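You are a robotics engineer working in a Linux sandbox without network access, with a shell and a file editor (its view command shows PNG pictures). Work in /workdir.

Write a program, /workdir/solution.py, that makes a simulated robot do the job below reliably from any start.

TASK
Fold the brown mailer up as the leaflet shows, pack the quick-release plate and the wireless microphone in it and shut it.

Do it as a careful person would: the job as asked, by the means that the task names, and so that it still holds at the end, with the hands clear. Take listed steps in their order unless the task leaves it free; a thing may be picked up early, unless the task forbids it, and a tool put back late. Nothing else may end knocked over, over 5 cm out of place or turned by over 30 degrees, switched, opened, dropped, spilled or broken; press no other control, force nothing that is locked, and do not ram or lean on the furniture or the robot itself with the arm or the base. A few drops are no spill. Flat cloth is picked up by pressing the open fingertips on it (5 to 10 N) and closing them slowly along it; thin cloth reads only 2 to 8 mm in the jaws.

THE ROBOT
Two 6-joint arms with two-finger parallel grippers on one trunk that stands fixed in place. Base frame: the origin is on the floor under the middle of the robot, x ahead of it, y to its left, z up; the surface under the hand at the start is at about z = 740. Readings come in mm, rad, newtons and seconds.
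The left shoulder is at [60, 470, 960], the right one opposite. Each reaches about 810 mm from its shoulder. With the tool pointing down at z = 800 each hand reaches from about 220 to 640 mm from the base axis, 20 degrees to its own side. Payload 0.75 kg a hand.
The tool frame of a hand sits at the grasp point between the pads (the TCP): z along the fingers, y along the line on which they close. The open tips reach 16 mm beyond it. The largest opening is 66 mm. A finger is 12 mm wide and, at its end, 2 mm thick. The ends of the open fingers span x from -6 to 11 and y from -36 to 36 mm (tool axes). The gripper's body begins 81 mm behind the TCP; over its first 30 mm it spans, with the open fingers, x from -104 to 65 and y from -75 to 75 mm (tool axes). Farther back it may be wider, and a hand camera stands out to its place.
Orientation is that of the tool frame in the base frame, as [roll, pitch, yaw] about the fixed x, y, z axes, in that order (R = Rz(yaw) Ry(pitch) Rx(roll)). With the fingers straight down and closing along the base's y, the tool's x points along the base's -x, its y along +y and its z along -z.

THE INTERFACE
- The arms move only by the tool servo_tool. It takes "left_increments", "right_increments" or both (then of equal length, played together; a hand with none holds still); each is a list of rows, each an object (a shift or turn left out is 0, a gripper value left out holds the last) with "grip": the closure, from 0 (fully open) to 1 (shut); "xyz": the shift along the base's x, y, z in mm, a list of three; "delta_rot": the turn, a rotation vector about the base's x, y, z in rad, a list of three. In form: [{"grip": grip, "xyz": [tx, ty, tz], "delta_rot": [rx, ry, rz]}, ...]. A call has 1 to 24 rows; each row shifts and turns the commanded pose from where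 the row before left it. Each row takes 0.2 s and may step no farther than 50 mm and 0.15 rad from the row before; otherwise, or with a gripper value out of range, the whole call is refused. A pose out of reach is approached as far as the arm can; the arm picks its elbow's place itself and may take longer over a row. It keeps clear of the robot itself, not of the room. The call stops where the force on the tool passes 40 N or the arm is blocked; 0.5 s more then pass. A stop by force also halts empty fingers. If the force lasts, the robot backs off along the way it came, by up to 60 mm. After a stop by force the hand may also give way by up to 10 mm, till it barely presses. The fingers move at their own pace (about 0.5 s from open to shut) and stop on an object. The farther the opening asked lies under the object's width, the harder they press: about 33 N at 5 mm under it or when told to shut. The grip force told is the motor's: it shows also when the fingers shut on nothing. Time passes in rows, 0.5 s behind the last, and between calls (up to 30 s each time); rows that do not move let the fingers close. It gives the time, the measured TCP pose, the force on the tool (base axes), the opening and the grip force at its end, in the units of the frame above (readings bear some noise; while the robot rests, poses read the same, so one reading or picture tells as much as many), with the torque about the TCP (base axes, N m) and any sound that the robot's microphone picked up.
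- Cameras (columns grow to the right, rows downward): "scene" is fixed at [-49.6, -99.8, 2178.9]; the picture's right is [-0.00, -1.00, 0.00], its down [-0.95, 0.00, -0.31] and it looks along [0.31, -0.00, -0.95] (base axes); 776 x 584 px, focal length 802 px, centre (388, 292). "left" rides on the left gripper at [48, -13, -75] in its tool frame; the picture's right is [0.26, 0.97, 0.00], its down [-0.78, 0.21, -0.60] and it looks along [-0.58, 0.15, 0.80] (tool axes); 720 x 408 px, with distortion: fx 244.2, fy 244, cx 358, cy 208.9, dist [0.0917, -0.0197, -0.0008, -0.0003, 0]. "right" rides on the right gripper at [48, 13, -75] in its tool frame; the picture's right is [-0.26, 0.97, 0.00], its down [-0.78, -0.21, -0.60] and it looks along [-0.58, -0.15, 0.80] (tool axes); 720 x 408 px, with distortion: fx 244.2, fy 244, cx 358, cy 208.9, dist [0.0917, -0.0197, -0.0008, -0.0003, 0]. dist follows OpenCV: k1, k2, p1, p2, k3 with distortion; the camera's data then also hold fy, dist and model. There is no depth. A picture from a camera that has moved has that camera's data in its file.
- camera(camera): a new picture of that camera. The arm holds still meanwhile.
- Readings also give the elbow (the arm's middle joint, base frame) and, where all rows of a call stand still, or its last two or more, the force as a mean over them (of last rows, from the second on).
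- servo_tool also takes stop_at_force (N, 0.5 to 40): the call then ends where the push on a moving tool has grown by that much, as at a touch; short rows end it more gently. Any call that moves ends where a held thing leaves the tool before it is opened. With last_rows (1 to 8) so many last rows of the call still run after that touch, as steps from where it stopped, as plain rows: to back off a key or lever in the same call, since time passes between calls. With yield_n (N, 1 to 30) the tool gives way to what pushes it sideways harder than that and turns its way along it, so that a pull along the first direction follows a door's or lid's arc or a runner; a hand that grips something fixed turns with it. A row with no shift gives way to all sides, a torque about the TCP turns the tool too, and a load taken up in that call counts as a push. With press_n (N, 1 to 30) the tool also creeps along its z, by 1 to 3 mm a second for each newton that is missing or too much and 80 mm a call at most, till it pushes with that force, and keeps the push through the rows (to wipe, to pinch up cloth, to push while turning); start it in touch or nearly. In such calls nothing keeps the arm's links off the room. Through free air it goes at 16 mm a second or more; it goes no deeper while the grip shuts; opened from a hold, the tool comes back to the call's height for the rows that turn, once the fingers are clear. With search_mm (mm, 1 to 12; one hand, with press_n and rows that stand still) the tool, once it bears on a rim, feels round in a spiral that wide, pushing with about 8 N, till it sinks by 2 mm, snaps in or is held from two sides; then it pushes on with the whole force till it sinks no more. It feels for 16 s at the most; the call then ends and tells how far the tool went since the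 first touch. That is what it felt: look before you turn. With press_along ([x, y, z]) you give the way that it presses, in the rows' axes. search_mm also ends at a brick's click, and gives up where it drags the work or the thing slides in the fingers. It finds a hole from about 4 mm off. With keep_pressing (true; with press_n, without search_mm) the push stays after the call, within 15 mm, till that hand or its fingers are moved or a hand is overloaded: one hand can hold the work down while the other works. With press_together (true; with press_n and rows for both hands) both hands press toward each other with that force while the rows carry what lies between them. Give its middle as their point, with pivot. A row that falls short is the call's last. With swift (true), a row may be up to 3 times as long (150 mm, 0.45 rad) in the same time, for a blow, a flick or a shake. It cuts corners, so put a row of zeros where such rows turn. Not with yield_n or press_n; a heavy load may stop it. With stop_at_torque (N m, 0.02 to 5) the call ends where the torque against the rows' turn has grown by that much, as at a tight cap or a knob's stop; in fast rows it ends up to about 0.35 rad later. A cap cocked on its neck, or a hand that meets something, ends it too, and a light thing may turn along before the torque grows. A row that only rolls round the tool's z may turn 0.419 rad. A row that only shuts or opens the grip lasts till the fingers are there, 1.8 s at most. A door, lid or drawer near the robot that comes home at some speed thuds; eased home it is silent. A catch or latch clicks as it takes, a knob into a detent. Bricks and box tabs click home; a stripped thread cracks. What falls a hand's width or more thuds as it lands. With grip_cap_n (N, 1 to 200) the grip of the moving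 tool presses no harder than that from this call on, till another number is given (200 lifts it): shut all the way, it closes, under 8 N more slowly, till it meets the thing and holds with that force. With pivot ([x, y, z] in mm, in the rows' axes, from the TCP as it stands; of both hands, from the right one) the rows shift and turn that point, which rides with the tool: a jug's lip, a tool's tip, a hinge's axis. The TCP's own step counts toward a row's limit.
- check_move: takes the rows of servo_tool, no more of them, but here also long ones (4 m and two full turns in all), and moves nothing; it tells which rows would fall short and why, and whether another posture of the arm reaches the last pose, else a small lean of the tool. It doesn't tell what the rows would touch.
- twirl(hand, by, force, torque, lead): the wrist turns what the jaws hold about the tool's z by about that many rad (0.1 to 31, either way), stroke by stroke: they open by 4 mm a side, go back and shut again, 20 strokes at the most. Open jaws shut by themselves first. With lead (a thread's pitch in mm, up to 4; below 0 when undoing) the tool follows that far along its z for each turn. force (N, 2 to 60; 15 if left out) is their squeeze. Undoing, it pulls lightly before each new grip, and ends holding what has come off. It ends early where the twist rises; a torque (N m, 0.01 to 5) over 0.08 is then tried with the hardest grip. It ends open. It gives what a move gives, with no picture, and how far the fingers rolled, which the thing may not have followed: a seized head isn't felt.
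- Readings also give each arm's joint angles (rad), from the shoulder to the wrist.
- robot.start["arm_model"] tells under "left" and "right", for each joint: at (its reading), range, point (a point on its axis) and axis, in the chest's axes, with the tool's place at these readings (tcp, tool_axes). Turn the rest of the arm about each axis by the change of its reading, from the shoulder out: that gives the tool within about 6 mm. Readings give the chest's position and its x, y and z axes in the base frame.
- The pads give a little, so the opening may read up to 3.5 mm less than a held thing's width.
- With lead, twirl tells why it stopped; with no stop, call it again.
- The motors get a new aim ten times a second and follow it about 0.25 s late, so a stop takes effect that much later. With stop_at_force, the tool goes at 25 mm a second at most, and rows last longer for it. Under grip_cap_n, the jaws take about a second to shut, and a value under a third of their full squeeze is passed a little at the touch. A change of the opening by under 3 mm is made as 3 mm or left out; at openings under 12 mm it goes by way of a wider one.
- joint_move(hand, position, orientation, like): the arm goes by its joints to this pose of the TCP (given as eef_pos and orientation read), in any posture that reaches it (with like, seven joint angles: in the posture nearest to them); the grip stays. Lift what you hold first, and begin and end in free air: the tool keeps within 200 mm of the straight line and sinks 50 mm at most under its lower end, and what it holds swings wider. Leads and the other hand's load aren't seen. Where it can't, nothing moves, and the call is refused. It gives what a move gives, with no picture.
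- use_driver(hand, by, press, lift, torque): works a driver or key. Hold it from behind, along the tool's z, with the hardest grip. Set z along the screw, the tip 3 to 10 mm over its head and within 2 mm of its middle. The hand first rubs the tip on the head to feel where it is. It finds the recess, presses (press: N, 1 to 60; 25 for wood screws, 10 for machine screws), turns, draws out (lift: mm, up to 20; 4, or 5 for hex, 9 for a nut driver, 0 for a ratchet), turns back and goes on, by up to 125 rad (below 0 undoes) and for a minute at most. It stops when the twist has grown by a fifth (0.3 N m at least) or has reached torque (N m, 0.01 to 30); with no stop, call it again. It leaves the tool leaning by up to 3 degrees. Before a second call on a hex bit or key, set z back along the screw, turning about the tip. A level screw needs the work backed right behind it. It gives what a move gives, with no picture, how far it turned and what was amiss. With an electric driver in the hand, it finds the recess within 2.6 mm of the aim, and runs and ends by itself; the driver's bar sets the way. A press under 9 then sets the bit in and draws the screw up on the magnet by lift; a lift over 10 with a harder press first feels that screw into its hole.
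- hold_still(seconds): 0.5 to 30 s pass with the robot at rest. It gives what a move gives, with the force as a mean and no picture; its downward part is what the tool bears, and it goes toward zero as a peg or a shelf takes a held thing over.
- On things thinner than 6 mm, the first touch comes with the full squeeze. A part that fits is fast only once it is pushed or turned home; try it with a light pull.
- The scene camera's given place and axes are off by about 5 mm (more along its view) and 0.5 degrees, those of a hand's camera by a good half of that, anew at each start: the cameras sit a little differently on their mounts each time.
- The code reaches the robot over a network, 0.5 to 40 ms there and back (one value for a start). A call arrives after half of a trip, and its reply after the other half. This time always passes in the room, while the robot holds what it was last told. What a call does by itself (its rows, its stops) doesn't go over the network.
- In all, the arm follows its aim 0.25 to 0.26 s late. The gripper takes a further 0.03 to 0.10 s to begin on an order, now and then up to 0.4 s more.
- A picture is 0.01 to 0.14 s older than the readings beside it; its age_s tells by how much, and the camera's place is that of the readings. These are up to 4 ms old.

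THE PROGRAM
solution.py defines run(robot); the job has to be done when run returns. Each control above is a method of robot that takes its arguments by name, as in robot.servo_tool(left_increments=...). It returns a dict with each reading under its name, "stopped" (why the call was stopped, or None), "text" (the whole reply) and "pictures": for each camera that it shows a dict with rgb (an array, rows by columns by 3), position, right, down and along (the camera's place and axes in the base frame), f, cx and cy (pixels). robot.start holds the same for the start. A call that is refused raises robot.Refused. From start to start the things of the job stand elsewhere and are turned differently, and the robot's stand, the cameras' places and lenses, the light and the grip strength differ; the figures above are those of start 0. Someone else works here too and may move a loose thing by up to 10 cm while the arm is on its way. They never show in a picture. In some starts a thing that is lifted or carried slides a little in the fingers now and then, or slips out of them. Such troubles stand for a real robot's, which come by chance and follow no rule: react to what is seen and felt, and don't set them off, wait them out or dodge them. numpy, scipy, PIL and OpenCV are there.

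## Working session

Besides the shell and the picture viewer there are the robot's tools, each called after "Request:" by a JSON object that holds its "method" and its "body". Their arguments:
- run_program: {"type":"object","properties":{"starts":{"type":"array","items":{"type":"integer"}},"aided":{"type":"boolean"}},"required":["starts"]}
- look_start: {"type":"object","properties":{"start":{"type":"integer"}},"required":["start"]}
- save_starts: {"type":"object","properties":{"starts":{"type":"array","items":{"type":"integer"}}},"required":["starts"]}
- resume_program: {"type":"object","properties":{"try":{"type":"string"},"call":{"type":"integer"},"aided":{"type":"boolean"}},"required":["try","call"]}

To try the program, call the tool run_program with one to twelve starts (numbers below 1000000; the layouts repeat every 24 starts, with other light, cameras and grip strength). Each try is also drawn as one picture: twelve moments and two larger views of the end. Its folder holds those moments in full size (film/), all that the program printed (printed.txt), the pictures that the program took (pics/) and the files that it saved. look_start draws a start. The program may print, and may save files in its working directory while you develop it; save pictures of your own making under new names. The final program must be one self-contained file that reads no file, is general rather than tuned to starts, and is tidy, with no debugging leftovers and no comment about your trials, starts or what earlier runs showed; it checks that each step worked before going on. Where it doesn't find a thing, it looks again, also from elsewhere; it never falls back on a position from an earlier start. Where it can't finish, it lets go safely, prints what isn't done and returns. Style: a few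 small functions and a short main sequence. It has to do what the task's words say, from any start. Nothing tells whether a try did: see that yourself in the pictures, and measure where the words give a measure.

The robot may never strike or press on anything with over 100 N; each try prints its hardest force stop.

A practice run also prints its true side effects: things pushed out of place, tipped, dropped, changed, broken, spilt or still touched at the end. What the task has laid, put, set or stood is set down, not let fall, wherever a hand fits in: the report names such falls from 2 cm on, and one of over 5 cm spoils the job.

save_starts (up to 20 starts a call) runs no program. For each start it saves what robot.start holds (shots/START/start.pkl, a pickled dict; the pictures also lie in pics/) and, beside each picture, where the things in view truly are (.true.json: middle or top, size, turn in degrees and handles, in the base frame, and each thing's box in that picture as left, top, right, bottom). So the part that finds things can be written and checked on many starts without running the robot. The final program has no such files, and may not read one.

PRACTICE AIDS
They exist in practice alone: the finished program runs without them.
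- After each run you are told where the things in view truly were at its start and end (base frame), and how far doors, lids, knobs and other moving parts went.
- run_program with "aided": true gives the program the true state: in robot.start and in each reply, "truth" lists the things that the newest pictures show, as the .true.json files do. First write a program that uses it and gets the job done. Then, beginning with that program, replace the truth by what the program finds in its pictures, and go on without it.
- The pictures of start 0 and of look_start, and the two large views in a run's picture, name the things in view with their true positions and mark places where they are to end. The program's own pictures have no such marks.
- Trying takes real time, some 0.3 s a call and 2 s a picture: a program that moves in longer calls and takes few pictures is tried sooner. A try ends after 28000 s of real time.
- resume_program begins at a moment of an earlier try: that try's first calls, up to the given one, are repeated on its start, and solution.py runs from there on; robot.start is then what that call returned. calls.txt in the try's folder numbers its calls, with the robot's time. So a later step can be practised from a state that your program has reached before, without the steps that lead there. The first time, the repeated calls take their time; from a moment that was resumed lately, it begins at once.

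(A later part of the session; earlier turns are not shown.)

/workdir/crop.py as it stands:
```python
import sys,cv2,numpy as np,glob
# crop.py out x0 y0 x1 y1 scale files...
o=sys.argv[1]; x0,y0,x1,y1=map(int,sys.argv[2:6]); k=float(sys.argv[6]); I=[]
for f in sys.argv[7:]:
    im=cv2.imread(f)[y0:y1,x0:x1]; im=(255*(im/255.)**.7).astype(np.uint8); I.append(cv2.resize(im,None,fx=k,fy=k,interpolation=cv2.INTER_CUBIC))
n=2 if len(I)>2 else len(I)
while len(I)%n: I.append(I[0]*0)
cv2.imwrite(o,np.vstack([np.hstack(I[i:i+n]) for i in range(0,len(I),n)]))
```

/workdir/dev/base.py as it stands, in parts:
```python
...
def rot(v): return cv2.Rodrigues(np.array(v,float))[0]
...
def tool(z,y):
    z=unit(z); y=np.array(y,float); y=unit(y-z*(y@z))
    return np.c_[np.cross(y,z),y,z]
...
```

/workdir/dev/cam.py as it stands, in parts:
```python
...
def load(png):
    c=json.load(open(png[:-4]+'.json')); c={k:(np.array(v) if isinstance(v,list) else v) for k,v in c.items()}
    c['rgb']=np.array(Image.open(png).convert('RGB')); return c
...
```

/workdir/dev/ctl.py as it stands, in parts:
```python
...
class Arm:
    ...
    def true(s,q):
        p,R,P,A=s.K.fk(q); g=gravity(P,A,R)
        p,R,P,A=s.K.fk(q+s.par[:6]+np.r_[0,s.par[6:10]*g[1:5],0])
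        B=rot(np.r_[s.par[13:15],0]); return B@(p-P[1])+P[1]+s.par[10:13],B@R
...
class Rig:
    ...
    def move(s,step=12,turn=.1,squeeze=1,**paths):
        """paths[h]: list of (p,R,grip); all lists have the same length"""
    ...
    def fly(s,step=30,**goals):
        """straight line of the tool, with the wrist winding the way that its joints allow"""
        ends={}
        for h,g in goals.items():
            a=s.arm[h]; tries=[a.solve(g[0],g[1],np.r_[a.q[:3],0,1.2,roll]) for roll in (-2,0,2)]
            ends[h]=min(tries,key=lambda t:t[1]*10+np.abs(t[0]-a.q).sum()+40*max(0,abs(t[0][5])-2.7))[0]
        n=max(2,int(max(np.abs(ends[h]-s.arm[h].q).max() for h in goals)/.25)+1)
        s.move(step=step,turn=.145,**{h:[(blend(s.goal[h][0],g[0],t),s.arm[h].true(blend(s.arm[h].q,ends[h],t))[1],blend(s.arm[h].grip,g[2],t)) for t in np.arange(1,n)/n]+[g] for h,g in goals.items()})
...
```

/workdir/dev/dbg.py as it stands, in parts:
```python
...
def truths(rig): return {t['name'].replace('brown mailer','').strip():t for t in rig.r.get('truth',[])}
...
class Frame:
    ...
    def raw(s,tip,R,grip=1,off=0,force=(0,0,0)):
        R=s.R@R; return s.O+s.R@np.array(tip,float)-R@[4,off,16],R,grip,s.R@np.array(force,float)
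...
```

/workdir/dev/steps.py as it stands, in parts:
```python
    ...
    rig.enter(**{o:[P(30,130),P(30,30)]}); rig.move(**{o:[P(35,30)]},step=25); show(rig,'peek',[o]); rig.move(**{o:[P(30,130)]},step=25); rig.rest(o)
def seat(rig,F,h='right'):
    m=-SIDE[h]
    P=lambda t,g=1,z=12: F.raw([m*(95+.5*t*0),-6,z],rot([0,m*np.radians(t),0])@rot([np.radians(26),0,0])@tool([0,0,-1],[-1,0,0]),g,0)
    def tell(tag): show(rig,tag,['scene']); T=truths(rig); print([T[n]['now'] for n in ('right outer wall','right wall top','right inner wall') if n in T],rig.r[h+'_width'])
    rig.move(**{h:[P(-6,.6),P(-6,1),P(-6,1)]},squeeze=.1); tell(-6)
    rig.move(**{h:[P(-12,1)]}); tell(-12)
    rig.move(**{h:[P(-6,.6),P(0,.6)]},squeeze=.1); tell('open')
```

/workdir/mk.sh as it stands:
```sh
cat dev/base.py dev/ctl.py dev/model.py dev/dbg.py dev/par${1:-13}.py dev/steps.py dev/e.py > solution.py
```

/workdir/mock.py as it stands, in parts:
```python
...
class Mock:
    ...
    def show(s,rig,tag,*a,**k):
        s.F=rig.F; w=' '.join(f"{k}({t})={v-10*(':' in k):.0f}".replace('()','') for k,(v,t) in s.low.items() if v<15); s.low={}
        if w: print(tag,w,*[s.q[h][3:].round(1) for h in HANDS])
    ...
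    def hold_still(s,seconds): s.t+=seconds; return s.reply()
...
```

Request:
{"method": "resume_program", "body": {"try": "043_start13", "call": 137, "aided": true}}

```text
start 13: the program ran to its end; ended at 240 s after 6 calls; force stops 0; side effects: return box left front ear is still touched; return box left back ear is still touched; picture: runs/046_start13/film.png
truly, at the start (base frame, mm): brown mailer middle [287.0, -17.0, 741.0], turned -85.0 degrees; quick-release plate middle [507.0, 217.0, 748.0], turned 1.0 degrees; brown mailer inside top [291.0, -17.0, 743.0], turned -85.0 degrees; wireless microphone middle [451.0, -298.0, 749.0], turned 132.0 degrees; brown mailer left back ear middle [367.0, 113.0, 741.0], turned to 0.0 degrees (shut 90.0, open 0.0); brown mailer left lid wing middle [461.0, 110.0, 741.0], turned to 0.0 degrees (shut 90.0, open 0.0); brown mailer left wall top middle [272.0, 147.0, 741.0], turned to 0.0 degrees (shut 90.0, open 0.0); brown mailer left inner wall middle [269.0, 181.0, 741.0], turned to 0.0 degrees (shut 90.0, open 0.0); brown mailer left outer wall middle [275.0, 112.0, 741.0], turned to 0.0 degrees (shut 90.0, open 0.0); brown mailer back wall middle [380.0, -9.0, 741.0], turned to -0.0 degrees (shut 90.0, open 0.0); brown mailer lid middle [470.0, 0.0, 741.0], turned to -0.0 degrees (shut 90.0, open 0.0); brown mailer left front ear middle [184.0, 97.0, 741.0], turned to -0.0 degrees (shut 90.0, open 0.0); brown mailer tuck flap middle [558.0, 7.0, 741.0], turned to -0.0 degrees (shut 90.0, open 0.0); brown mailer right inner wall middle [305.0, -215.0, 741.0], turned to 0.0 degrees (shut 90.0, open 0.0); brown mailer right wall top middle [302.0, -181.0, 741.0], turned to 0.0 degrees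 (shut 90.0, open 0.0); brown mailer right outer wall middle [298.0, -147.0, 741.0], turned to 0.0 degrees (shut 90.0, open 0.0)
truly, at the end (base frame, mm): brown mailer middle [423.0, -2.0, 741.0], turned -89.0 degrees; quick-release plate middle [404.0, 432.0, 748.0], turned 90.0 degrees; brown mailer inside top [427.0, -2.0, 743.0], turned -89.0 degrees; wireless microphone middle [401.0, -432.0, 749.0], turned 91.0 degrees; brown mailer right outer wall middle [425.0, -100.0, 773.0], turned to 89.9 degrees (shut 90.0, open 0.0); brown mailer right inner wall middle [424.0, -93.0, 776.0], turned to 109.1 degrees (shut 90.0, open 0.0); brown mailer right front ear middle [389.0, -97.0, 773.0], turned to 89.6 degrees (shut 90.0, open 0.0); brown mailer right wall top middle [425.0, -97.0, 806.0], turned to 69.5 degrees (shut 90.0, open 0.0); brown mailer left back ear middle [457.0, 94.0, 773.0], turned to 90.0 degrees (shut 90.0, open 0.0); brown mailer left front ear middle [385.0, 91.0, 773.0], turned to 92.6 degrees (shut 90.0, open 0.0); brown mailer left outer wall middle [420.0, 128.0, 742.0], turned to 0.8 degrees (shut 90.0, open 0.0); brown mailer left lid wing middle [489.0, 110.0, 865.0], turned to 0.2 degrees (shut 90.0, open 0.0); brown mailer left wall top middle [420.0, 163.0, 742.0], turned to 0.8 degrees (shut 90.0, open 0.0); brown mailer back wall middle [486.0, -1.0, 773.0], turned to 87.1 degrees (shut 90.0, open 0.0); brown mailer front wall middle [359.0, -3.0, 773.0], turned to 86.6 degrees (shut 90.0, open 0.0); brown mailer left inner wall middle [419.0, 195.0, 754.0], turned to 19.6 degrees (shut 90.0, open 0.0)
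truly, parts that move: brown mailer left back ear turns from 90 (shut) to 0 (open) degrees: 0 at the start, 0 to 91.6 on the way, 90 at the end; brown mailer left lid wing turns from 90 (shut) to 0 (open) degrees: 0 at the start, 0 to 0.2 on the way, 0.2 at the end; brown mailer left wall top turns from 90 (shut) to 0 (open) degrees: 0 at the start, 0 to 0.8 on the way, 0.8 at the end; brown mailer left inner wall turns from 90 (shut) to 0 (open) degrees: 0 at the start, 0 to 19.6 on the way, 19.6 at the end; brown mailer left outer wall turns from 90 (shut) to 0 (open) degrees: 0 at the start, 0 to 2.2 on the way, 0.8 at the end; brown mailer back wall turns from 90 (shut) to 0 (open) degrees: -0 at the start, -0 to 87.1 on the way, 87.1 at the end; brown mailer lid turns from 90 (shut) to 0 (open) degrees: -0 at the start, -0 to -0 on the way, -0 at the end; brown mailer left front ear turns from 90 (shut) to 0 (open) degrees: -0 at the start, -0 to 94.1 on the way, 92.6 at the end
-6 [421.0, -3.0, 741.0] -90.0 0 | F86 B87 lfe92 lbe89 rfe90 lt1 li20 ro90 rt69 ri111 | l[-1,-2,-2]F[-3,3,14]w5 r[2,2,0]F[-1,-5,5]w9
[90.3, 68.6, 111.4] 9.2
-12 [422.0, -2.0, 745.0] -89.0 2 | F86 B87 lfe94 lbe92 rfe90 lo2 lt1 li20 ro90 rt71 ri109 | l[0,-2,-2]F[-2,3,14]w6 r[4,1,5]F[-9,-18,11]w11
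[90.4, 71.0, 109.1] 11.3
open [423.0, -2.0, 741.0] -89.0 0 | F87 B87 lfe93 lbe90 rfe90 lo1 lt1 li20 ro90 rt70 ri109 | l[0,-2,-2]F[-3,1,14]w6 r[-1,1,-1]F[8,12,-6]
[89.9, 69.5, 109.1] 26.2
## seat call 143 t 239.8
```

```bash
cd /workdir; cat dev/cam.py; cat dev/fit.py | head -80; ls runs/042_start13/pics | tr '\n' ' '; ls runs/045_start13/pics
```

```text
import numpy as np, cv2, json
from PIL import Image
def load(png):
    c=json.load(open(png[:-4]+'.json')); c={k:(np.array(v) if isinstance(v,list) else v) for k,v in c.items()}
    c['rgb']=np.array(Image.open(png).convert('RGB')); return c
def project(c,P):
    d=P-c['position']; z=d@c['along']; x=d@c['right']/z; y=d@c['down']/z
    if 'dist' in c:
        k1,k2,p1,p2,k3=c['dist']; r=x*x+y*y; g=1+k1*r+k2*r*r+k3*r**3
        x,y=x*g+2*p1*x*y+p2*(r+2*x*x),y*g+p1*(r+2*y*y)+2*p2*x*y
    return np.stack([c['cx']+c['f']*x,c['cy']+c.get('fy',c['f'])*y],-1)
def rect(c,cx,cy,yaw,s=2,z=743,ur=(-260,260),vr=(-150,330)):
    u,v=np.meshgrid(np.arange(ur[0],ur[1],1/s),np.arange(vr[1],vr[0],-1/s))
    a=np.radians(yaw); P=np.stack([cx+u*np.cos(a)-v*np.sin(a),cy+u*np.sin(a)+v*np.cos(a),0*u+z],-1)
    m=project(c,P).astype(np.float32)
    return cv2.remap(c['rgb'],m[...,0],m[...,1],cv2.INTER_CUBIC)
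import numpy as np, cv2
from scipy.ndimage import map_coordinates, gaussian_filter1d
from cam import project
from base import rot
def cardness(rgb):
    L=np.log(cv2.GaussianBlur(rgb.astype(np.float32),(0,0),.7)+12)
    return (L[...,0]+.5*L[...,1]-1.5*L[...,2])/1.2+.25*L[...,1]
def fmask(h):
    m=np.zeros((408,720),np.uint8)
    for p in ([(0,105),(295,125),(300,170),(190,385),(150,408),(0,408)],[(425,165),(460,160),(600,245),(720,262),(720,408),(465,408)]):
        cv2.fillPoly(m,[np.array(p,np.int32)],1)
    m[:4]=1
    return m if h=='left' else np.roll(m[:,::-1],3,1)
def moved(c,x,piv):
    R=rot(x[3:]); d=dict(c); d['position']=R@(c['position']-piv)+piv+x[:3]
    for k in('right','down','along'): d[k]=R@c[k]
    return d
def profiles(c,A,mask,P,N,rng):
    d=P-c['position']; ok=d@c['along']>.45*np.linalg.norm(d,axis=1)
    T=np.cross(N,[0,0,1.]); p=project(c,P); t=project(c,P+T)-p; n=np.c_[-t[:,1],t[:,0]]; n/=np.linalg.norm(n,axis=1)[:,None]
    n*=np.sign(((project(c,P+N)-p)*n).sum(1))[:,None]
    H,W=A.shape; ok&=(p[:,0]>0)&(p[:,0]<W)&(p[:,1]>0)&(p[:,1]<H)
    i=np.where(ok)[0]; s=np.arange(-rng-4,rng+4.1,.5)
    q=p[i,None]+n[i,None]*s[:,None]
    v=map_coordinates(A,[q[...,1],q[...,0]],order=1,mode='nearest')
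    bad=map_coordinates(mask,[q[...,1],q[...,0]],order=0,cval=1)>0
    g=-gaussian_filter1d(v,2.,axis=1,order=1)*8
    g=np.clip(g,0,None); g[cv2.dilate(bad.astype(np.uint8),np.ones((1,7),np.uint8))>0]=0
    return i,p[i],n[i],s,g
def fitpose(c,h,P,N,piv,prior=(8,.06),x0=None):
    A=cardness(c['rgb']); mask=fmask(h) if h!='scene' else np.zeros(A.shape,np.uint8)
    x=np.zeros(6) if x0 is None else x0.copy(); sp=np.r_[[prior[0]]*3,[prior[1]]*3]
    def jac(cc,Pi,p,n): return np.stack([((project(moved(cc,np.eye(6)[k]*sp[k]*.01,piv),Pi)-p)*n).sum(1)*100 for k in range(6)],1)
    i,p,n,s,g=profiles(moved(c,x,piv),A,mask,P,N,45); J=jac(moved(c,x,piv),P[i],p,n)
    G=np.minimum(cv2.dilate(g,np.ones((1,9),np.uint8)),.35); rs=np.random.default_rng(0); best=np.zeros(6); 
    pop=rs.normal(size=(3000,6))*.6
    for it in range(7):
        k=np.clip(((pop@J.T-s[0])*2).round().astype(int),0,len(s)-1)
        sc=G[np.arange(len(i)),k].sum(1)-.15*(pop**2).sum(1); top=pop[np.argsort(-sc)[:60]]
        pop=np.r_[top,top[rs.integers(0,60,1500)]+.5*(top[rs.integers(0,60,1500)]-top[rs.integers(0,60,1500)])+rs.normal(size=(1500,6))*.02]
    x=x+top[0]*sp
    for sig in (6,4,3,2,1.5,1.2,1,1):
        cc=moved(c,x,piv); i,p,n,s,g=profiles(cc,A,mask,P,N,3*sig); J=jac(cc,P[i],p,n)
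        pk=(g>=np.roll(g,1,1))&(g>np.roll(g,-1,1))
        k=np.argmax(pk*np.minimum(g,.4)*np.exp(-s**2/(2*(1.5*sig)**2)),1); a=np.arange(len(k)); k=np.clip(k,1,len(s)-2)
        y0,y1,y2=g[a,k-1],g[a,k],g[a,k+1]; r=s[k]+.25*np.clip((y0-y2)/(y0-2*y1+y2-1e-9),-1,1)
        w=np.clip((y1-.05)/.15,0,1)/(1+(r/sig)**2)**2
        Hs=J.T@(J*w[:,None])+np.eye(6); x=x+np.linalg.solve(Hs,J.T@(w*r)-x/sp)*sp
    return x,dict(n=(w>.3).sum(),tot=len(i),rms=np.sqrt((w*r*r).sum()/w.sum()),cov=np.linalg.inv(Hs)*np.outer(sp,sp),i=i,w=w,r=r,obs=p+n*r[:,None],nrm=n)
078_scene.json 078_scene.png 087_scene.json 087_scene.png 093_scene.json 093_scene.png 097_scene.json 097_scene.png 105_scene.json 105_scene.png 111_scene.json 111_scene.png 115_scene.json 115_scene.png 124_scene.json 124_scene.png 134_scene.json 134_scene.png 136_scene.json 136_scene.png 139_scene.json 139_scene.png 143_scene.json 143_scene.png 144_left.json 144_left.png 146_scene.json 146_scene.png 147_left.json 147_left.png 149_scene.json 149_scene.png 150_right.json 150_right.png 185_right.json
185_right.png
189_scene.json
189_scene.png
193_left.json
193_left.png
```

```bash
cd /workdir; python3 crop.py v/a.png 0 0 720 408 1.0 runs/045_start13/pics/193_left.png runs/042_start13/pics/150_right.png runs/043_start13/pics/160_right.png runs/043_start13/pics/163_right.png; python3 crop.py v/b.png 200 0 560 204 3.5 runs/045_start13/pics/193_left.png
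```

```text
(no output)
```

View /workdir/v/a.png

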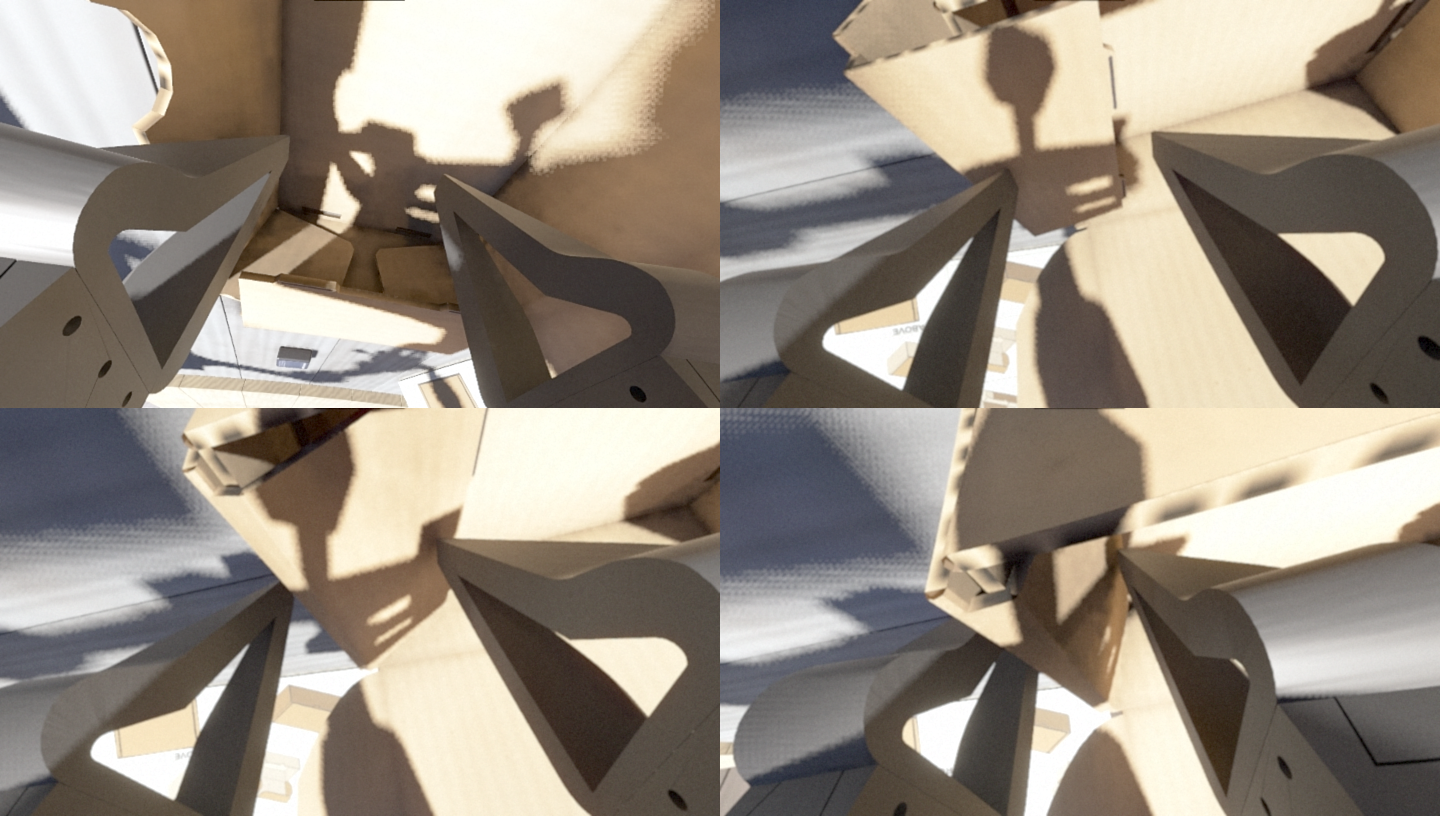

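```bash
cd /workdir; python3 crop.py v/b.png 230 170 470 340 5 runs/045_start13/pics/193_left.png; ls runs/004_start13/pics runs/004_start5/pics | tr '\n' ' '
```

```text
runs/004_start13/pics: 000_left.json 000_left.png 000_right.json 000_right.png 000_scene.json 000_scene.png 005_left.json 005_left.png 007_left.json 007_left.png 009_left.json 009_left.png 012_left.json 012_left.png 014_left.json 014_left.png 016_left.json 016_left.png 019_left.json 019_left.png 021_left.json 021_left.png 023_left.json 023_left.png 026_left.json 026_left.png 028_left.json 028_left.png 030_left.json 030_left.png 033_left.json 033_left.png 035_left.json 035_left.png 037_left.json 037_left.png 040_left.json 040_left.png 042_left.json 042_left.png 044_left.json 044_left.png 047_left.json 047_left.png 049_left.json 049_left.png 051_left.json 051_left.png 054_left.json 054_left.png 056_left.json 056_left.png 058_left.json 058_left.png 061_left.json 061_left.png 063_left.json 063_left.png 067_right.json 067_right.png 069_right.json 069_right.png 071_right.json 071_right.png 074_right.json 074_right.png 076_right.json 076_right.png 078_right.json 078_right.png 080_right.json 080_right.png 083_right.json 083_right.png 085_right.json 085_right.png 087_right.json 087_right.png 089_right.json 089_right.png 092_right.json 092_right.png 094_right.json 094_right.png 096_right.json 096_right.png 099_right.json 099_right.png 101_right.json 101_right.png 103_right.json 103_right.png 106_right.json 106_right.png 108_right.json 108_right.png 111_right.json 111_right.png 113_right.json 113_right.png 115_right.json 115_right.png 118_right.json 118_right.png 120_right.json 120_right.png 123_right.json 123_right.png 125_right.json 125_right.png 127_scene.json 127_scene.png  runs/004_start5/pics: 000_left.json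 000_left.png 000_right.json 000_right.png 000_scene.json 000_scene.png 005_left.json 005_left.png 007_left.json 007_left.png 009_left.json 009_left.png 012_left.json 012_left.png 014_left.json 014_left.png 016_left.json 016_left.png 019_left.json 019_left.png 021_left.json 021_left.png 023_left.json 023_left.png 026_left.json 026_left.png 028_left.json 028_left.png 031_left.json 031_left.png 033_left.json 033_left.png 035_left.json 035_left.png 038_left.json 038_left.png 040_left.json 040_left.png 042_left.json 042_left.png 045_left.json 045_left.png 047_left.json 047_left.png 049_left.json 049_left.png 052_left.json 052_left.png 054_left.json 054_left.png 057_left.json 057_left.png 059_left.json 059_left.png 061_left.json 061_left.png 064_left.json 064_left.png 068_right.json 068_right.png 070_right.json 070_right.png 072_right.json 072_right.png 075_right.json 075_right.png 077_right.json 077_right.png 079_right.json 079_right.png 082_right.json 082_right.png 084_right.json 084_right.png 086_right.json 086_right.png 089_right.json 089_right.png 091_right.json 091_right.png 093_right.json 093_right.png 096_right.json 096_right.png 098_right.json 098_right.png 100_right.json 100_right.png 102_right.json 102_right.png 105_right.json 105_right.png 107_right.json 107_right.png 109_right.json 109_right.png 112_right.json 112_right.png 114_right.json 114_right.png 116_right.json 116_right.png 119_right.json 119_right.png 121_right.json 121_right.png 123_right.json 123_right.png 125_right.json 125_right.png 128_scene.json 128_scene.png 
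```

View /workdir/v/b.png

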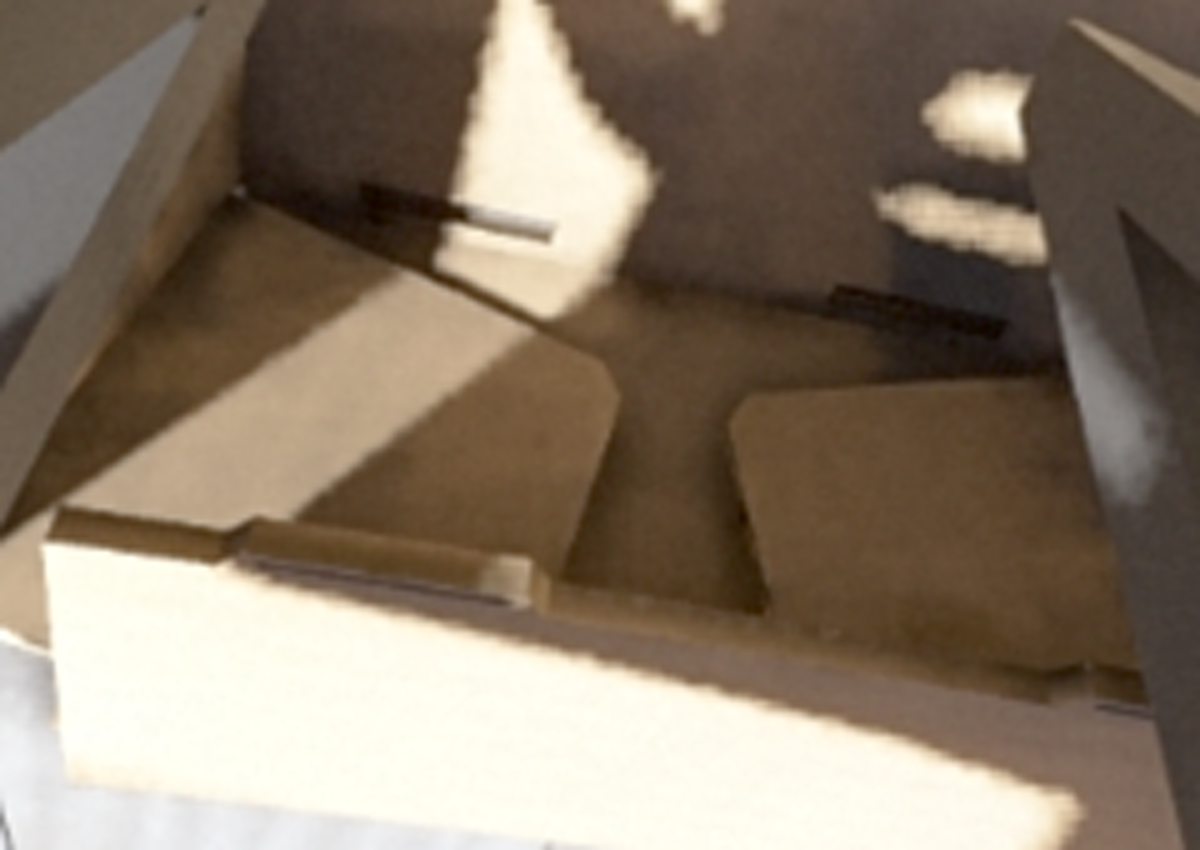

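```bash
cd /workdir; python3 - <<'E'
import json,glob,numpy as np,collections
D=collections.defaultdict(list)
for i in range(24):
    T={}
    for f in glob.glob(f'shots/{i}/pics/*.true.json'):
        for t in json.load(open(f))['things']: T[t['name'].replace('brown mailer','').strip()]=t
    for n in ('inner wall','wall top','outer wall'):
        if 'left '+n in T and 'right '+n in T:
            for k in ('centre','pivot','handles'):
                if k in T['left '+n]:
                    a,b=np.ravel(T['left '+n][k]),np.ravel(T['right '+n][k]); D[n,k].append(np.linalg.norm(a-b)/2)
    for n in ('front ear','back ear','lid wing'):
        if 'left '+n in T and 'right '+n in T:
            for k in ('centre','pivot','handles'):
                if k in T['left '+n]:
                    a,b=np.ravel(T['left '+n][k]),np.ravel(T['right '+n][k]); D[n,k].append(np.linalg.norm(a-b)/2)
    if '' in T:
      for n in T:
        for k in ('centre','pivot','handles'):
            if k in T[n] and n and ('ear' in n or 'wing' in n or n in('lid','tuck flap','front wall','back wall')):
                y=np.radians(T['']['yaw']); d=np.ravel(T[n][k])[:2]-T['']['centre'][:2]
                D['v '+n.replace('left ','').replace('right ',''),k].append(d@[-np.sin(y),np.cos(y)])
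for k,v in sorted(D.items()): print(k,round(np.mean(v),2),round(np.std(v)/len(v)**.5,2),len(v))
E
cat dev/flat.py; python3 - <<'E'
import pickle
D=pickle.load(open('/workdir/runs/004_start13/fit.pkl','rb')); print(type(D),len(D)); d=D[0] if isinstance(D,list) else D; print({k:type(v) for k,v in d.items()} if isinstance(d,dict) else [type(x) for x in d])
E
```

```text
('back ear', 'centre') 122.42 0.05 14
('back ear', 'handles') 144.41 0.06 14
('back ear', 'pivot') 94.96 0.03 14
('front ear', 'centre') 122.33 0.05 10
('front ear', 'handles') 144.62 0.05 10
('front ear', 'pivot') 94.92 0.05 10
('inner wall', 'centre') 199.21 0.06 10
('inner wall', 'handles') 222.48 0.05 10
('inner wall', 'pivot') 168.05 0.06 10
('lid wing', 'centre') 110.44 0.08 7
('lid wing', 'handles') 133.08 0.07 7
('lid wing', 'pivot') 87.16 0.05 7
('outer wall', 'centre') 130.05 0.05 16
('outer wall', 'pivot') 98.25 0.05 16
('v back ear', 'centre') 91.69 0.1 38
('v back ear', 'handles') 87.7 0.14 38
('v back ear', 'pivot') 93.71 0.12 38
('v back wall', 'centre') 93.25 0.08 22
('v back wall', 'pivot') 61.51 0.07 22
('v front ear', 'centre') -91.78 0.13 34
('v front ear', 'handles') -87.84 0.14 34
('v front ear', 'pivot') -93.83 0.1 34
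('v front wall', 'centre') -92.72 0.09 17
('v front wall', 'pivot') -61.51 0.08 17
('v lid', 'centre') 184.47 0.1 18
('v lid', 'pivot') 124.54 0.11 18
('v lid wing', 'centre') 185.36 0.12 31
('v lid wing', 'handles') 198.05 0.14 31
('v lid wing', 'pivot') 182.63 0.11 31
('v tuck flap', 'centre') 272.19 0.12 14
('v tuck flap', 'handles') 292.21 0.11 14
('v tuck flap', 'pivot') 244.1 0.07 14
('wall top', 'centre') 164.86 0.07 11
('wall top', 'pivot') 161.35 0.08 11
import numpy as np, cv2
HALF=[(0,301.7),(61,301.7),(69,300),(75.5,295.5),(79.8,289),(81.3,281),(81.3,244.5),(87.3,244.5),(87.5,237.3),(140.2,219),(140.2,176),(130,161.5),(120.5,150),(108.5,137),(98,130),(88,127),(88,124.5),(95,124),(128,120),(151.5,106),(151.5,68),(148.5,65.3),(148.5,63.5),(161,63.5),(161,59),(228,55),(228,45),(231,43),(231,23),(228,21),(228,0)]
H2=[(u,-v) for u,v in HALF[17:-1]][::-1]+[(10,-124.3),(8.7,-119.3),(5,-115.6),(0,-114.3)]
R_=np.array(HALF+H2,float)
OUT=np.r_[R_,(R_*[-1,1])[::-1][1:-1]]   # clockwise seen from above
def samples(poly,step=6,minlen=8):
    P=[];N=[]
    for a,b in zip(poly,np.roll(poly,-1,0)):
        L=np.linalg.norm(b-a)
        if L<minlen: continue
        d=(b-a)/L; n=max(1,int((L-4)/step))
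        for t in (np.arange(n)+.5)/n: P.append(a+d*(2+t*(L-4))); N.append([-d[1],d[0]])
    return np.array(P),np.array(N)
def blankpose(things):
    ref={'':(0,0),'back wall':(0,93.1),'front wall':(0,-92.9),'lid':(0,184.4),'tuck flap':(0,272.2)}
    for s,n in((-1,'left'),(1,'right')):
        for k,(u,v) in {'back ear':(122.4,91.8),'front ear':(122.4,-91.8),'inner wall':(199.2,0),'outer wall':(130,0),'wall top':(164.8,0),'lid wing':(110.7,185.4)}.items(): ref[n+' '+k]=(s*u,v)
    A=[];B=[]
    for t in things:
        k=t['name'].replace('brown mailer','').strip()
        if k in ref and 'mailer' in t['name']: A.append(complex(*ref[k]));B.append(complex(*t['centre'][:2]))
    A=np.array(A);B=np.array(B); r=np.sum((B-B.mean())*np.conj(A-A.mean())); r/=abs(r); c=B.mean()-r*A.mean()
    return c.real,c.imag,np.angle(r)
<class 'dict'> 5
{'log': <class 'list'>, 'start': <class 'dict'>, 'scene': <class 'dict'>, 'P': <class 'numpy.ndarray'>, 'N': <class 'numpy.ndarray'>}
```

```bash
cd /workdir; python3 - <<'E'
s=open('dev/steps.py').read()
s=s[:s.index('def seat')]
s+='''def seat(rig,F,h='right'):
    m=-SIDE[h]
    P=lambda z,g=1,f=0,u=94: F.raw([m*u,-6,z],rot([np.radians(26),0,0])@tool([0,0,-1],[-1,0,0]),g,0,(0,0,-f))
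    def tell(tag): show(rig,tag,['scene']); T=truths(rig); print([T[n]['now'] for n in ('right outer wall','right wall top','right inner wall') if n in T],rig.r[h+'_width'])
    rig.move(**{h:[P(16,.6,u=95),P(110,.6)]},step=15)
    L=lambda z,u=45,t=0: F.raw([m*u,-22,z],rot([0,-m*np.radians(t),0])@tool([0,0,-1],[0,m,0]),.7)
    rig.fly(**{h:L(110)}); rig.move(**{h:[L(12,60,20)]},step=20); show(rig,'look',[h]); rig.move(**{h:[L(110)]},step=20); rig.fly(**{h:P(110)})
    for u in (91,88):
        rig.move(**{h:[P(74,u=u),P(69,1,15,u)]},step=15); tell((u,15))
        rig.move(**{h:[P(68,1,33,u)]}); tell((u,33)); rig.move(**{h:[P(74,u=u)]})
'''
open('dev/steps.py','w').write(s)
E
sh mk.sh; python3 mock.py | grep -v update | tail -12
```

```text
[] 0.0
[] 0.0
[] 0.0
[] 0.0
## seat call 148 t 19.900000000000002
time 20 calls 12
```

Request:
{"method": "resume_program", "body": {"try": "043_start13", "call": 137, "aided": true}}

```text
start 13: the program ran to its end; ended at 255 s after 16 calls; force stops 0; side effects: return box right inner is still touched; return box left front ear is still touched; return box left back ear is still touched; picture: runs/047_start13/film.png
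truly, at the start (base frame, mm): brown mailer middle [287.0, -17.0, 741.0], turned -85.0 degrees; quick-release plate middle [507.0, 217.0, 748.0], turned 1.0 degrees; brown mailer inside top [291.0, -17.0, 743.0], turned -85.0 degrees; wireless microphone middle [451.0, -298.0, 749.0], turned 132.0 degrees; brown mailer left back ear middle [367.0, 113.0, 741.0], turned to 0.0 degrees (shut 90.0, open 0.0); brown mailer left lid wing middle [461.0, 110.0, 741.0], turned to 0.0 degrees (shut 90.0, open 0.0); brown mailer left wall top middle [272.0, 147.0, 741.0], turned to 0.0 degrees (shut 90.0, open 0.0); brown mailer left inner wall middle [269.0, 181.0, 741.0], turned to 0.0 degrees (shut 90.0, open 0.0); brown mailer left outer wall middle [275.0, 112.0, 741.0], turned to 0.0 degrees (shut 90.0, open 0.0); brown mailer back wall middle [380.0, -9.0, 741.0], turned to -0.0 degrees (shut 90.0, open 0.0); brown mailer lid middle [470.0, 0.0, 741.0], turned to -0.0 degrees (shut 90.0, open 0.0); brown mailer left front ear middle [184.0, 97.0, 741.0], turned to -0.0 degrees (shut 90.0, open 0.0); brown mailer tuck flap middle [558.0, 7.0, 741.0], turned to -0.0 degrees (shut 90.0, open 0.0); brown mailer right inner wall middle [305.0, -215.0, 741.0], turned to 0.0 degrees (shut 90.0, open 0.0); brown mailer right wall top middle [302.0, -181.0, 741.0], turned to 0.0 degrees (shut 90.0, open 0.0); brown mailer right outer wall middle [298.0, -147.0, 741.0], turned to 0.0 degrees (shut 90.0, open 0.0)
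truly, at the end (base frame, mm): brown mailer middle [421.0, -3.0, 741.0], turned -90.0 degrees; quick-release plate middle [404.0, 432.0, 748.0], turned 90.0 degrees; brown mailer inside top [425.0, -3.0, 743.0], turned -90.0 degrees; wireless microphone middle [401.0, -432.0, 749.0], turned 91.0 degrees; brown mailer right inner wall middle [422.0, -110.0, 806.0], turned to 65.9 degrees (shut 90.0, open 0.0); brown mailer left back ear middle [456.0, 93.0, 773.0], turned to 89.1 degrees (shut 90.0, open 0.0); brown mailer left front ear middle [385.0, 91.0, 773.0], turned to 92.0 degrees (shut 90.0, open 0.0); brown mailer right wall top middle [422.0, -140.0, 794.0], turned to 46.7 degrees (shut 90.0, open 0.0); brown mailer right front ear middle [386.0, -100.0, 773.0], turned to 84.4 degrees (shut 90.0, open 0.0); brown mailer right outer wall middle [422.0, -121.0, 766.0], turned to 50.9 degrees (shut 90.0, open 0.0); brown mailer left outer wall middle [421.0, 127.0, 742.0], turned to 0.2 degrees (shut 90.0, open 0.0); brown mailer right lid wing middle [490.0, -113.0, 865.0], turned to 0.0 degrees (shut 90.0, open 0.0); brown mailer left lid wing middle [489.0, 108.0, 865.0], turned to 0.2 degrees (shut 90.0, open 0.0); brown mailer left wall top middle [421.0, 162.0, 742.0], turned to 0.8 degrees (shut 90.0, open 0.0); brown mailer back wall middle [484.0, -2.0, 773.0], turned to 87.2 degrees (shut 90.0, open 0.0); brown mailer front wall middle [358.0, -3.0, 773.0], turned to 86.8 degrees (shut 90.0, open 0.0)
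truly, parts that move: brown mailer left back ear turns from 90 (shut) to 0 (open) degrees: 0 at the start, 0 to 89.1 on the way, 89.1 at the end; brown mailer left lid wing turns from 90 (shut) to 0 (open) degrees: 0 at the start, 0 to 0.2 on the way, 0.2 at the end; brown mailer left wall top turns from 90 (shut) to 0 (open) degrees: 0 at the start, 0 to 0.8 on the way, 0.8 at the end; brown mailer left inner wall turns from 90 (shut) to 0 (open) degrees: 0 at the start, 0 to 19.6 on the way, 19.6 at the end; brown mailer left outer wall turns from 90 (shut) to 0 (open) degrees: 0 at the start, 0 to 0.2 on the way, 0.2 at the end; brown mailer back wall turns from 90 (shut) to 0 (open) degrees: -0 at the start, -0 to 87.2 on the way, 87.2 at the end; brown mailer lid turns from 90 (shut) to 0 (open) degrees: -0 at the start, -0.8 to -0 on the way, -0.8 at the end; brown mailer left front ear turns from 90 (shut) to 0 (open) degrees: -0 at the start, -0 to 92 on the way, 92 at the end
look [421.0, -3.0, 741.0] -90.0 0 | F86 B87 lfe92 lbe89 rbe90 lt1 li20 ro90 rt70 ri109 | l[-1,-2,-2]F[-3,2,14]w5 r[-1,0,-1]F[-14,-20,2]
(91, 15) [421.0, -3.0, 741.0] -90.0 0 | F86 B87 lfe92 lbe89 rbe85 lt1 ro52 rt51 ri68 | l[-1,-2,-2]F[-2,1,13]w5 r[-2,-1,-3]F[2,2,17]
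[51.6, 51.3, 68.0] 0.0
(91, 33) [421.0, -3.0, 741.0] -90.0 0 | F87 B87 lfe92 lbe89 rbe85 lt1 ro52 rt50 ri69 | l[0,-2,-2]F[-2,1,12]w5 r[-2,-1,-2]F[10,12,30]
[51.7, 50.0, 69.3] 0.0
(88, 15) [421.0, -3.0, 741.0] -90.0 0 | F87 B87 lfe92 lbe89 rbe85 lt1 ro50 rt49 ri71 | l[0,-2,-2]F[-1,0,13]w5 r[-1,-1,-2]F[6,8,18]
[50.5, 48.7, 71.0] 0.0
(88, 33) [421.0, -3.0, 741.0] -90.0 0 | F87 B87 lfe92 lbe89 rbe85 lt1 ro51 rt46 ri73 | l[0,-2,-2]F[-2,0,12]w5 r[-1,-1,-1]F[10,12,30]
[50.8, 46.5, 73.3] 0.0
## seat call 153 t 255.4
```

```bash
cd /workdir; ls runs/047_start13/pics; python3 crop.py v/b.png 0 0 720 408 2 runs/047_start13/pics/$(ls runs/047_start13/pics | grep right.png | tail -1)
```

```text
174_right.json
174_right.png
178_right.json
178_right.png
183_scene.json
183_scene.png
185_scene.json
185_scene.png
188_scene.json
188_scene.png
190_scene.json
190_scene.png
```

View /workdir/v/b.png

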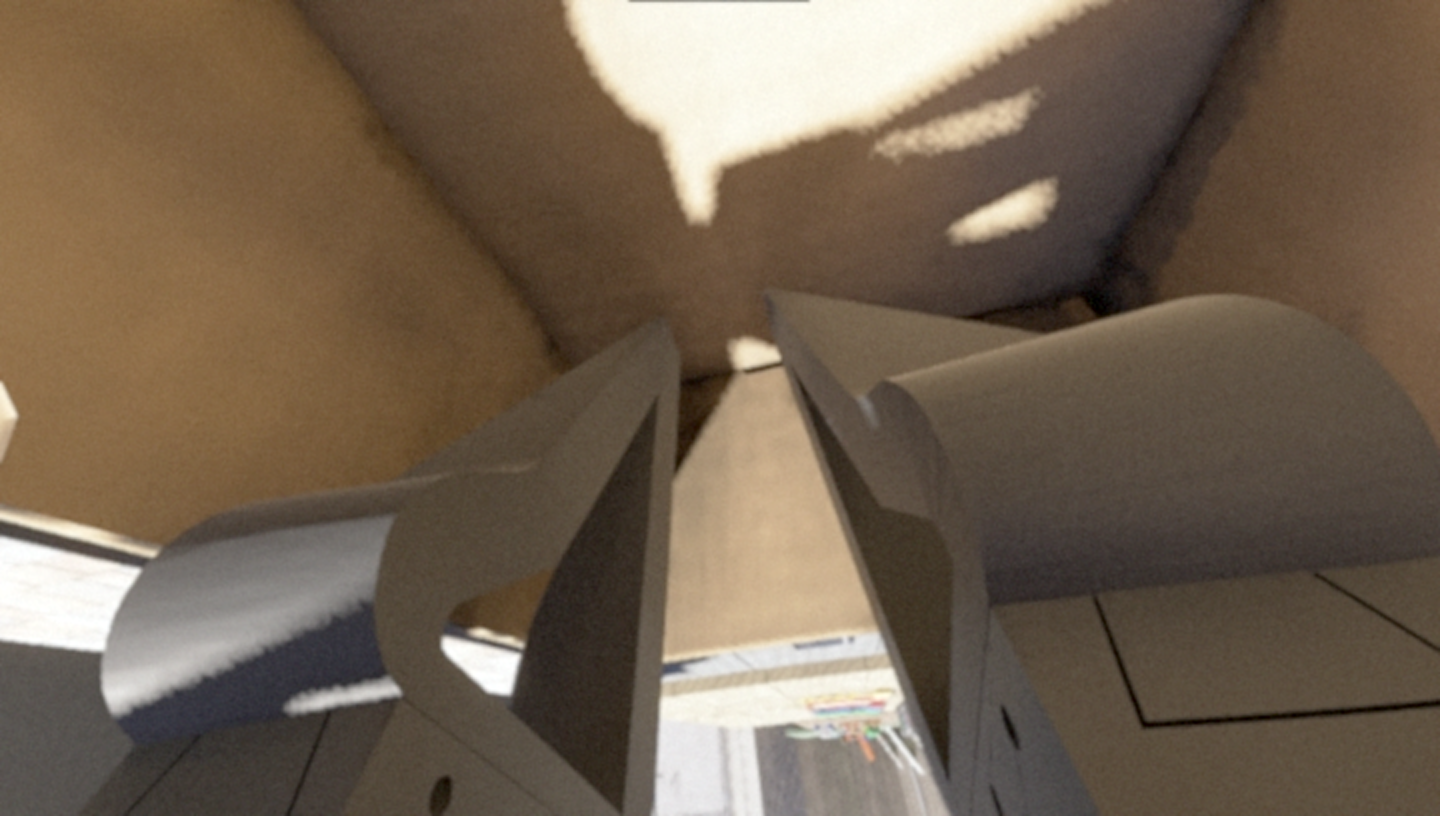

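```bash
cd /workdir; python3 - <<'E'
s=open('dev/steps.py').read()
s=s[:s.index('def seat')]
s+='''def seat(rig,F,h='right'):
    m=-SIDE[h]
    P=lambda z,g=1,f=0,u=94: F.raw([m*u,-6,z],rot([np.radians(26),0,0])@tool([0,0,-1],[-1,0,0]),g,0,(0,0,-f))
    def tell(tag): show(rig,tag,['scene']); T=truths(rig); print([T[n]['now'] for n in ('right outer wall','right wall top','right inner wall') if n in T],rig.r[h+'_width'])
    L=lambda z,f=0,u=91: F.raw([m*u,-22,z],tool([0,0,-1],[0,m,0]),1,0,(0,0,-f))
    rig.move(step=40,turn=.145,**{h:[P(85,.6),L(78),L(69,10)]}); tell(10)
    for f in (22,32,40):
        rig.move(**{h:[L(68,f)]}); tell(f)
    rig.move(**{h:[L(78)]}); tell('off')
    for i in range(3): rig.r=rig.robot.hold_still(seconds=8); tell(i)
'''
open('dev/steps.py','w').write(s)
E
sh mk.sh; python3 mock.py | grep -v update | tail -12
```

```text
[] 0.0
[] 0.0
[] 0.0
[] 0.0
[] 0.0
[] 0.0
[] 0.0
[] 0.0
## seat call 145 t 31.700000000000003
time 32 calls 9
```

Request:
{"method": "resume_program", "body": {"try": "043_start13", "call": 137, "aided": true}}

```text
start 13: the program ran to its end; ended at 268 s after 16 calls; force stops 0; side effects: return box left front ear is still touched; return box left back ear is still touched; picture: runs/048_start13/film.png
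truly, at the start (base frame, mm): brown mailer middle [287.0, -17.0, 741.0], turned -85.0 degrees; quick-release plate middle [507.0, 217.0, 748.0], turned 1.0 degrees; brown mailer inside top [291.0, -17.0, 743.0], turned -85.0 degrees; wireless microphone middle [451.0, -298.0, 749.0], turned 132.0 degrees; brown mailer left back ear middle [367.0, 113.0, 741.0], turned to 0.0 degrees (shut 90.0, open 0.0); brown mailer left lid wing middle [461.0, 110.0, 741.0], turned to 0.0 degrees (shut 90.0, open 0.0); brown mailer left wall top middle [272.0, 147.0, 741.0], turned to 0.0 degrees (shut 90.0, open 0.0); brown mailer left inner wall middle [269.0, 181.0, 741.0], turned to 0.0 degrees (shut 90.0, open 0.0); brown mailer left outer wall middle [275.0, 112.0, 741.0], turned to 0.0 degrees (shut 90.0, open 0.0); brown mailer back wall middle [380.0, -9.0, 741.0], turned to -0.0 degrees (shut 90.0, open 0.0); brown mailer lid middle [470.0, 0.0, 741.0], turned to -0.0 degrees (shut 90.0, open 0.0); brown mailer left front ear middle [184.0, 97.0, 741.0], turned to -0.0 degrees (shut 90.0, open 0.0); brown mailer tuck flap middle [558.0, 7.0, 741.0], turned to -0.0 degrees (shut 90.0, open 0.0); brown mailer right inner wall middle [305.0, -215.0, 741.0], turned to 0.0 degrees (shut 90.0, open 0.0); brown mailer right wall top middle [302.0, -181.0, 741.0], turned to 0.0 degrees (shut 90.0, open 0.0); brown mailer right outer wall middle [298.0, -147.0, 741.0], turned to 0.0 degrees (shut 90.0, open 0.0)
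truly, at the end (base frame, mm): brown mailer middle [422.0, -3.0, 741.0], turned -90.0 degrees; quick-release plate middle [404.0, 432.0, 748.0], turned 90.0 degrees; brown mailer inside top [426.0, -3.0, 743.0], turned -90.0 degrees; wireless microphone middle [401.0, -432.0, 749.0], turned 91.0 degrees; brown mailer right inner wall middle [422.0, -108.0, 807.0], turned to 64.0 degrees (shut 90.0, open 0.0); brown mailer left back ear middle [457.0, 93.0, 773.0], turned to 89.2 degrees (shut 90.0, open 0.0); brown mailer left front ear middle [385.0, 91.0, 773.0], turned to 92.2 degrees (shut 90.0, open 0.0); brown mailer right front ear middle [386.0, -100.0, 773.0], turned to 84.5 degrees (shut 90.0, open 0.0); brown mailer left outer wall middle [421.0, 127.0, 742.0], turned to 0.2 degrees (shut 90.0, open 0.0); brown mailer right outer wall middle [422.0, -120.0, 767.0], turned to 52.4 degrees (shut 90.0, open 0.0); brown mailer right lid wing middle [491.0, -113.0, 865.0], turned to 0.0 degrees (shut 90.0, open 0.0); brown mailer left lid wing middle [490.0, 108.0, 865.0], turned to 0.2 degrees (shut 90.0, open 0.0); brown mailer left wall top middle [421.0, 162.0, 742.0], turned to 0.8 degrees (shut 90.0, open 0.0); brown mailer back wall middle [485.0, -2.0, 773.0], turned to 87.1 degrees (shut 90.0, open 0.0); brown mailer front wall middle [358.0, -3.0, 773.0], turned to 86.6 degrees (shut 90.0, open 0.0); brown mailer left inner wall middle [421.0, 195.0, 753.0], turned to 19.6 degrees (shut 90.0, open 0.0)
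truly, parts that move: brown mailer left back ear turns from 90 (shut) to 0 (open) degrees: 0 at the start, 0 to 89.2 on the way, 89.2 at the end; brown mailer left lid wing turns from 90 (shut) to 0 (open) degrees: 0 at the start, 0 to 0.2 on the way, 0.2 at the end; brown mailer left wall top turns from 90 (shut) to 0 (open) degrees: 0 at the start, 0 to 0.8 on the way, 0.8 at the end; brown mailer left inner wall turns from 90 (shut) to 0 (open) degrees: 0 at the start, 0 to 19.6 on the way, 19.6 at the end; brown mailer left outer wall turns from 90 (shut) to 0 (open) degrees: 0 at the start, 0 to 0.2 on the way, 0.2 at the end; brown mailer back wall turns from 90 (shut) to 0 (open) degrees: -0 at the start, -0 to 87.1 on the way, 87.1 at the end; brown mailer lid turns from 90 (shut) to 0 (open) degrees: -0 at the start, -0 to -0 on the way, -0 at the end; brown mailer left front ear turns from 90 (shut) to 0 (open) degrees: -0 at the start, -0 to 92.2 on the way, 92.2 at the end
10 [421.0, -3.0, 741.0] -90.0 0 | F86 B87 lfe92 lbe89 rfe90 lt1 ro90 rt69 ri109 | l[-1,-2,-2]F[-2,1,13]w5 r[-2,-2,-2]F[2,4,19]
[90.4, 69.1, 109.3] 0.0
22 [421.0, -3.0, 741.0] -90.0 0 | F86 B87 lfe92 lbe89 rfe90 lt1 ro90 rt69 ri109 | l[-1,-2,-2]F[-2,1,13]w5 r[-2,-2,-1]F[5,6,28]
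[90.4, 69.3, 109.1] 0.0
32 [421.0, -3.0, 741.0] -90.0 0 | F86 B87 lfe92 lbe89 rfe90 lt1 ro90 rt69 ri109 | l[0,-2,-2]F[-2,2,14]w5 r[-2,-2,-1]F[0,1,32]
[90.4, 69.4, 109.0] 0.0
40 [421.0, -3.0, 741.0] -90.0 0 | F86 B87 lfe92 lbe89 rfe90 lt1 ro90 rt70 ri109 | l[0,-2,-2]F[-2,0,14]w5 r[-2,-3,-1]F[3,2,39]
[90.3, 69.6, 108.7] 0.0
off [421.0, -3.0, 741.0] -90.0 0 | F87 B87 lfe92 lbe89 rfe90 lt1 ro90 rt70 ri109 | l[-1,-2,-2]F[-2,1,14]w5 r[1,0,1]F[-3,-2,-6]
[89.8, 69.6, 108.7] 0.0
0 [421.0, -3.0, 741.0] -90.0 0 | F87 B87 lfe92 lbe89 rfe90 lt1 ro90 rt70 ri108 | l[-1,-3,-2]F[-2,1,14]w5 r[3,1,5]F[2,2,-4]
[89.8, 69.6, 108.4] 0.0
1 [422.0, -3.0, 741.0] -90.0 0 | F87 B87 lfe92 lbe89 rfe90 lt1 ro90 rt70 ri107 | l[0,-3,-2]F[-1,0,14]w5 r[4,2,8]F[3,4,-4]
[89.7, 69.6, 106.8] 0.0
2 [422.0, -3.0, 741.0] -90.0 0 | F87 B87 lfe92 lbe89 rfe84 lt1 ro52 rt48 ri64 | l[0,-3,-2]F[-2,0,14]w5 r[5,2,9]F[3,4,-2]
[52.4, 47.9, 64.0] 0.0
## seat call 153 t 268.2
```

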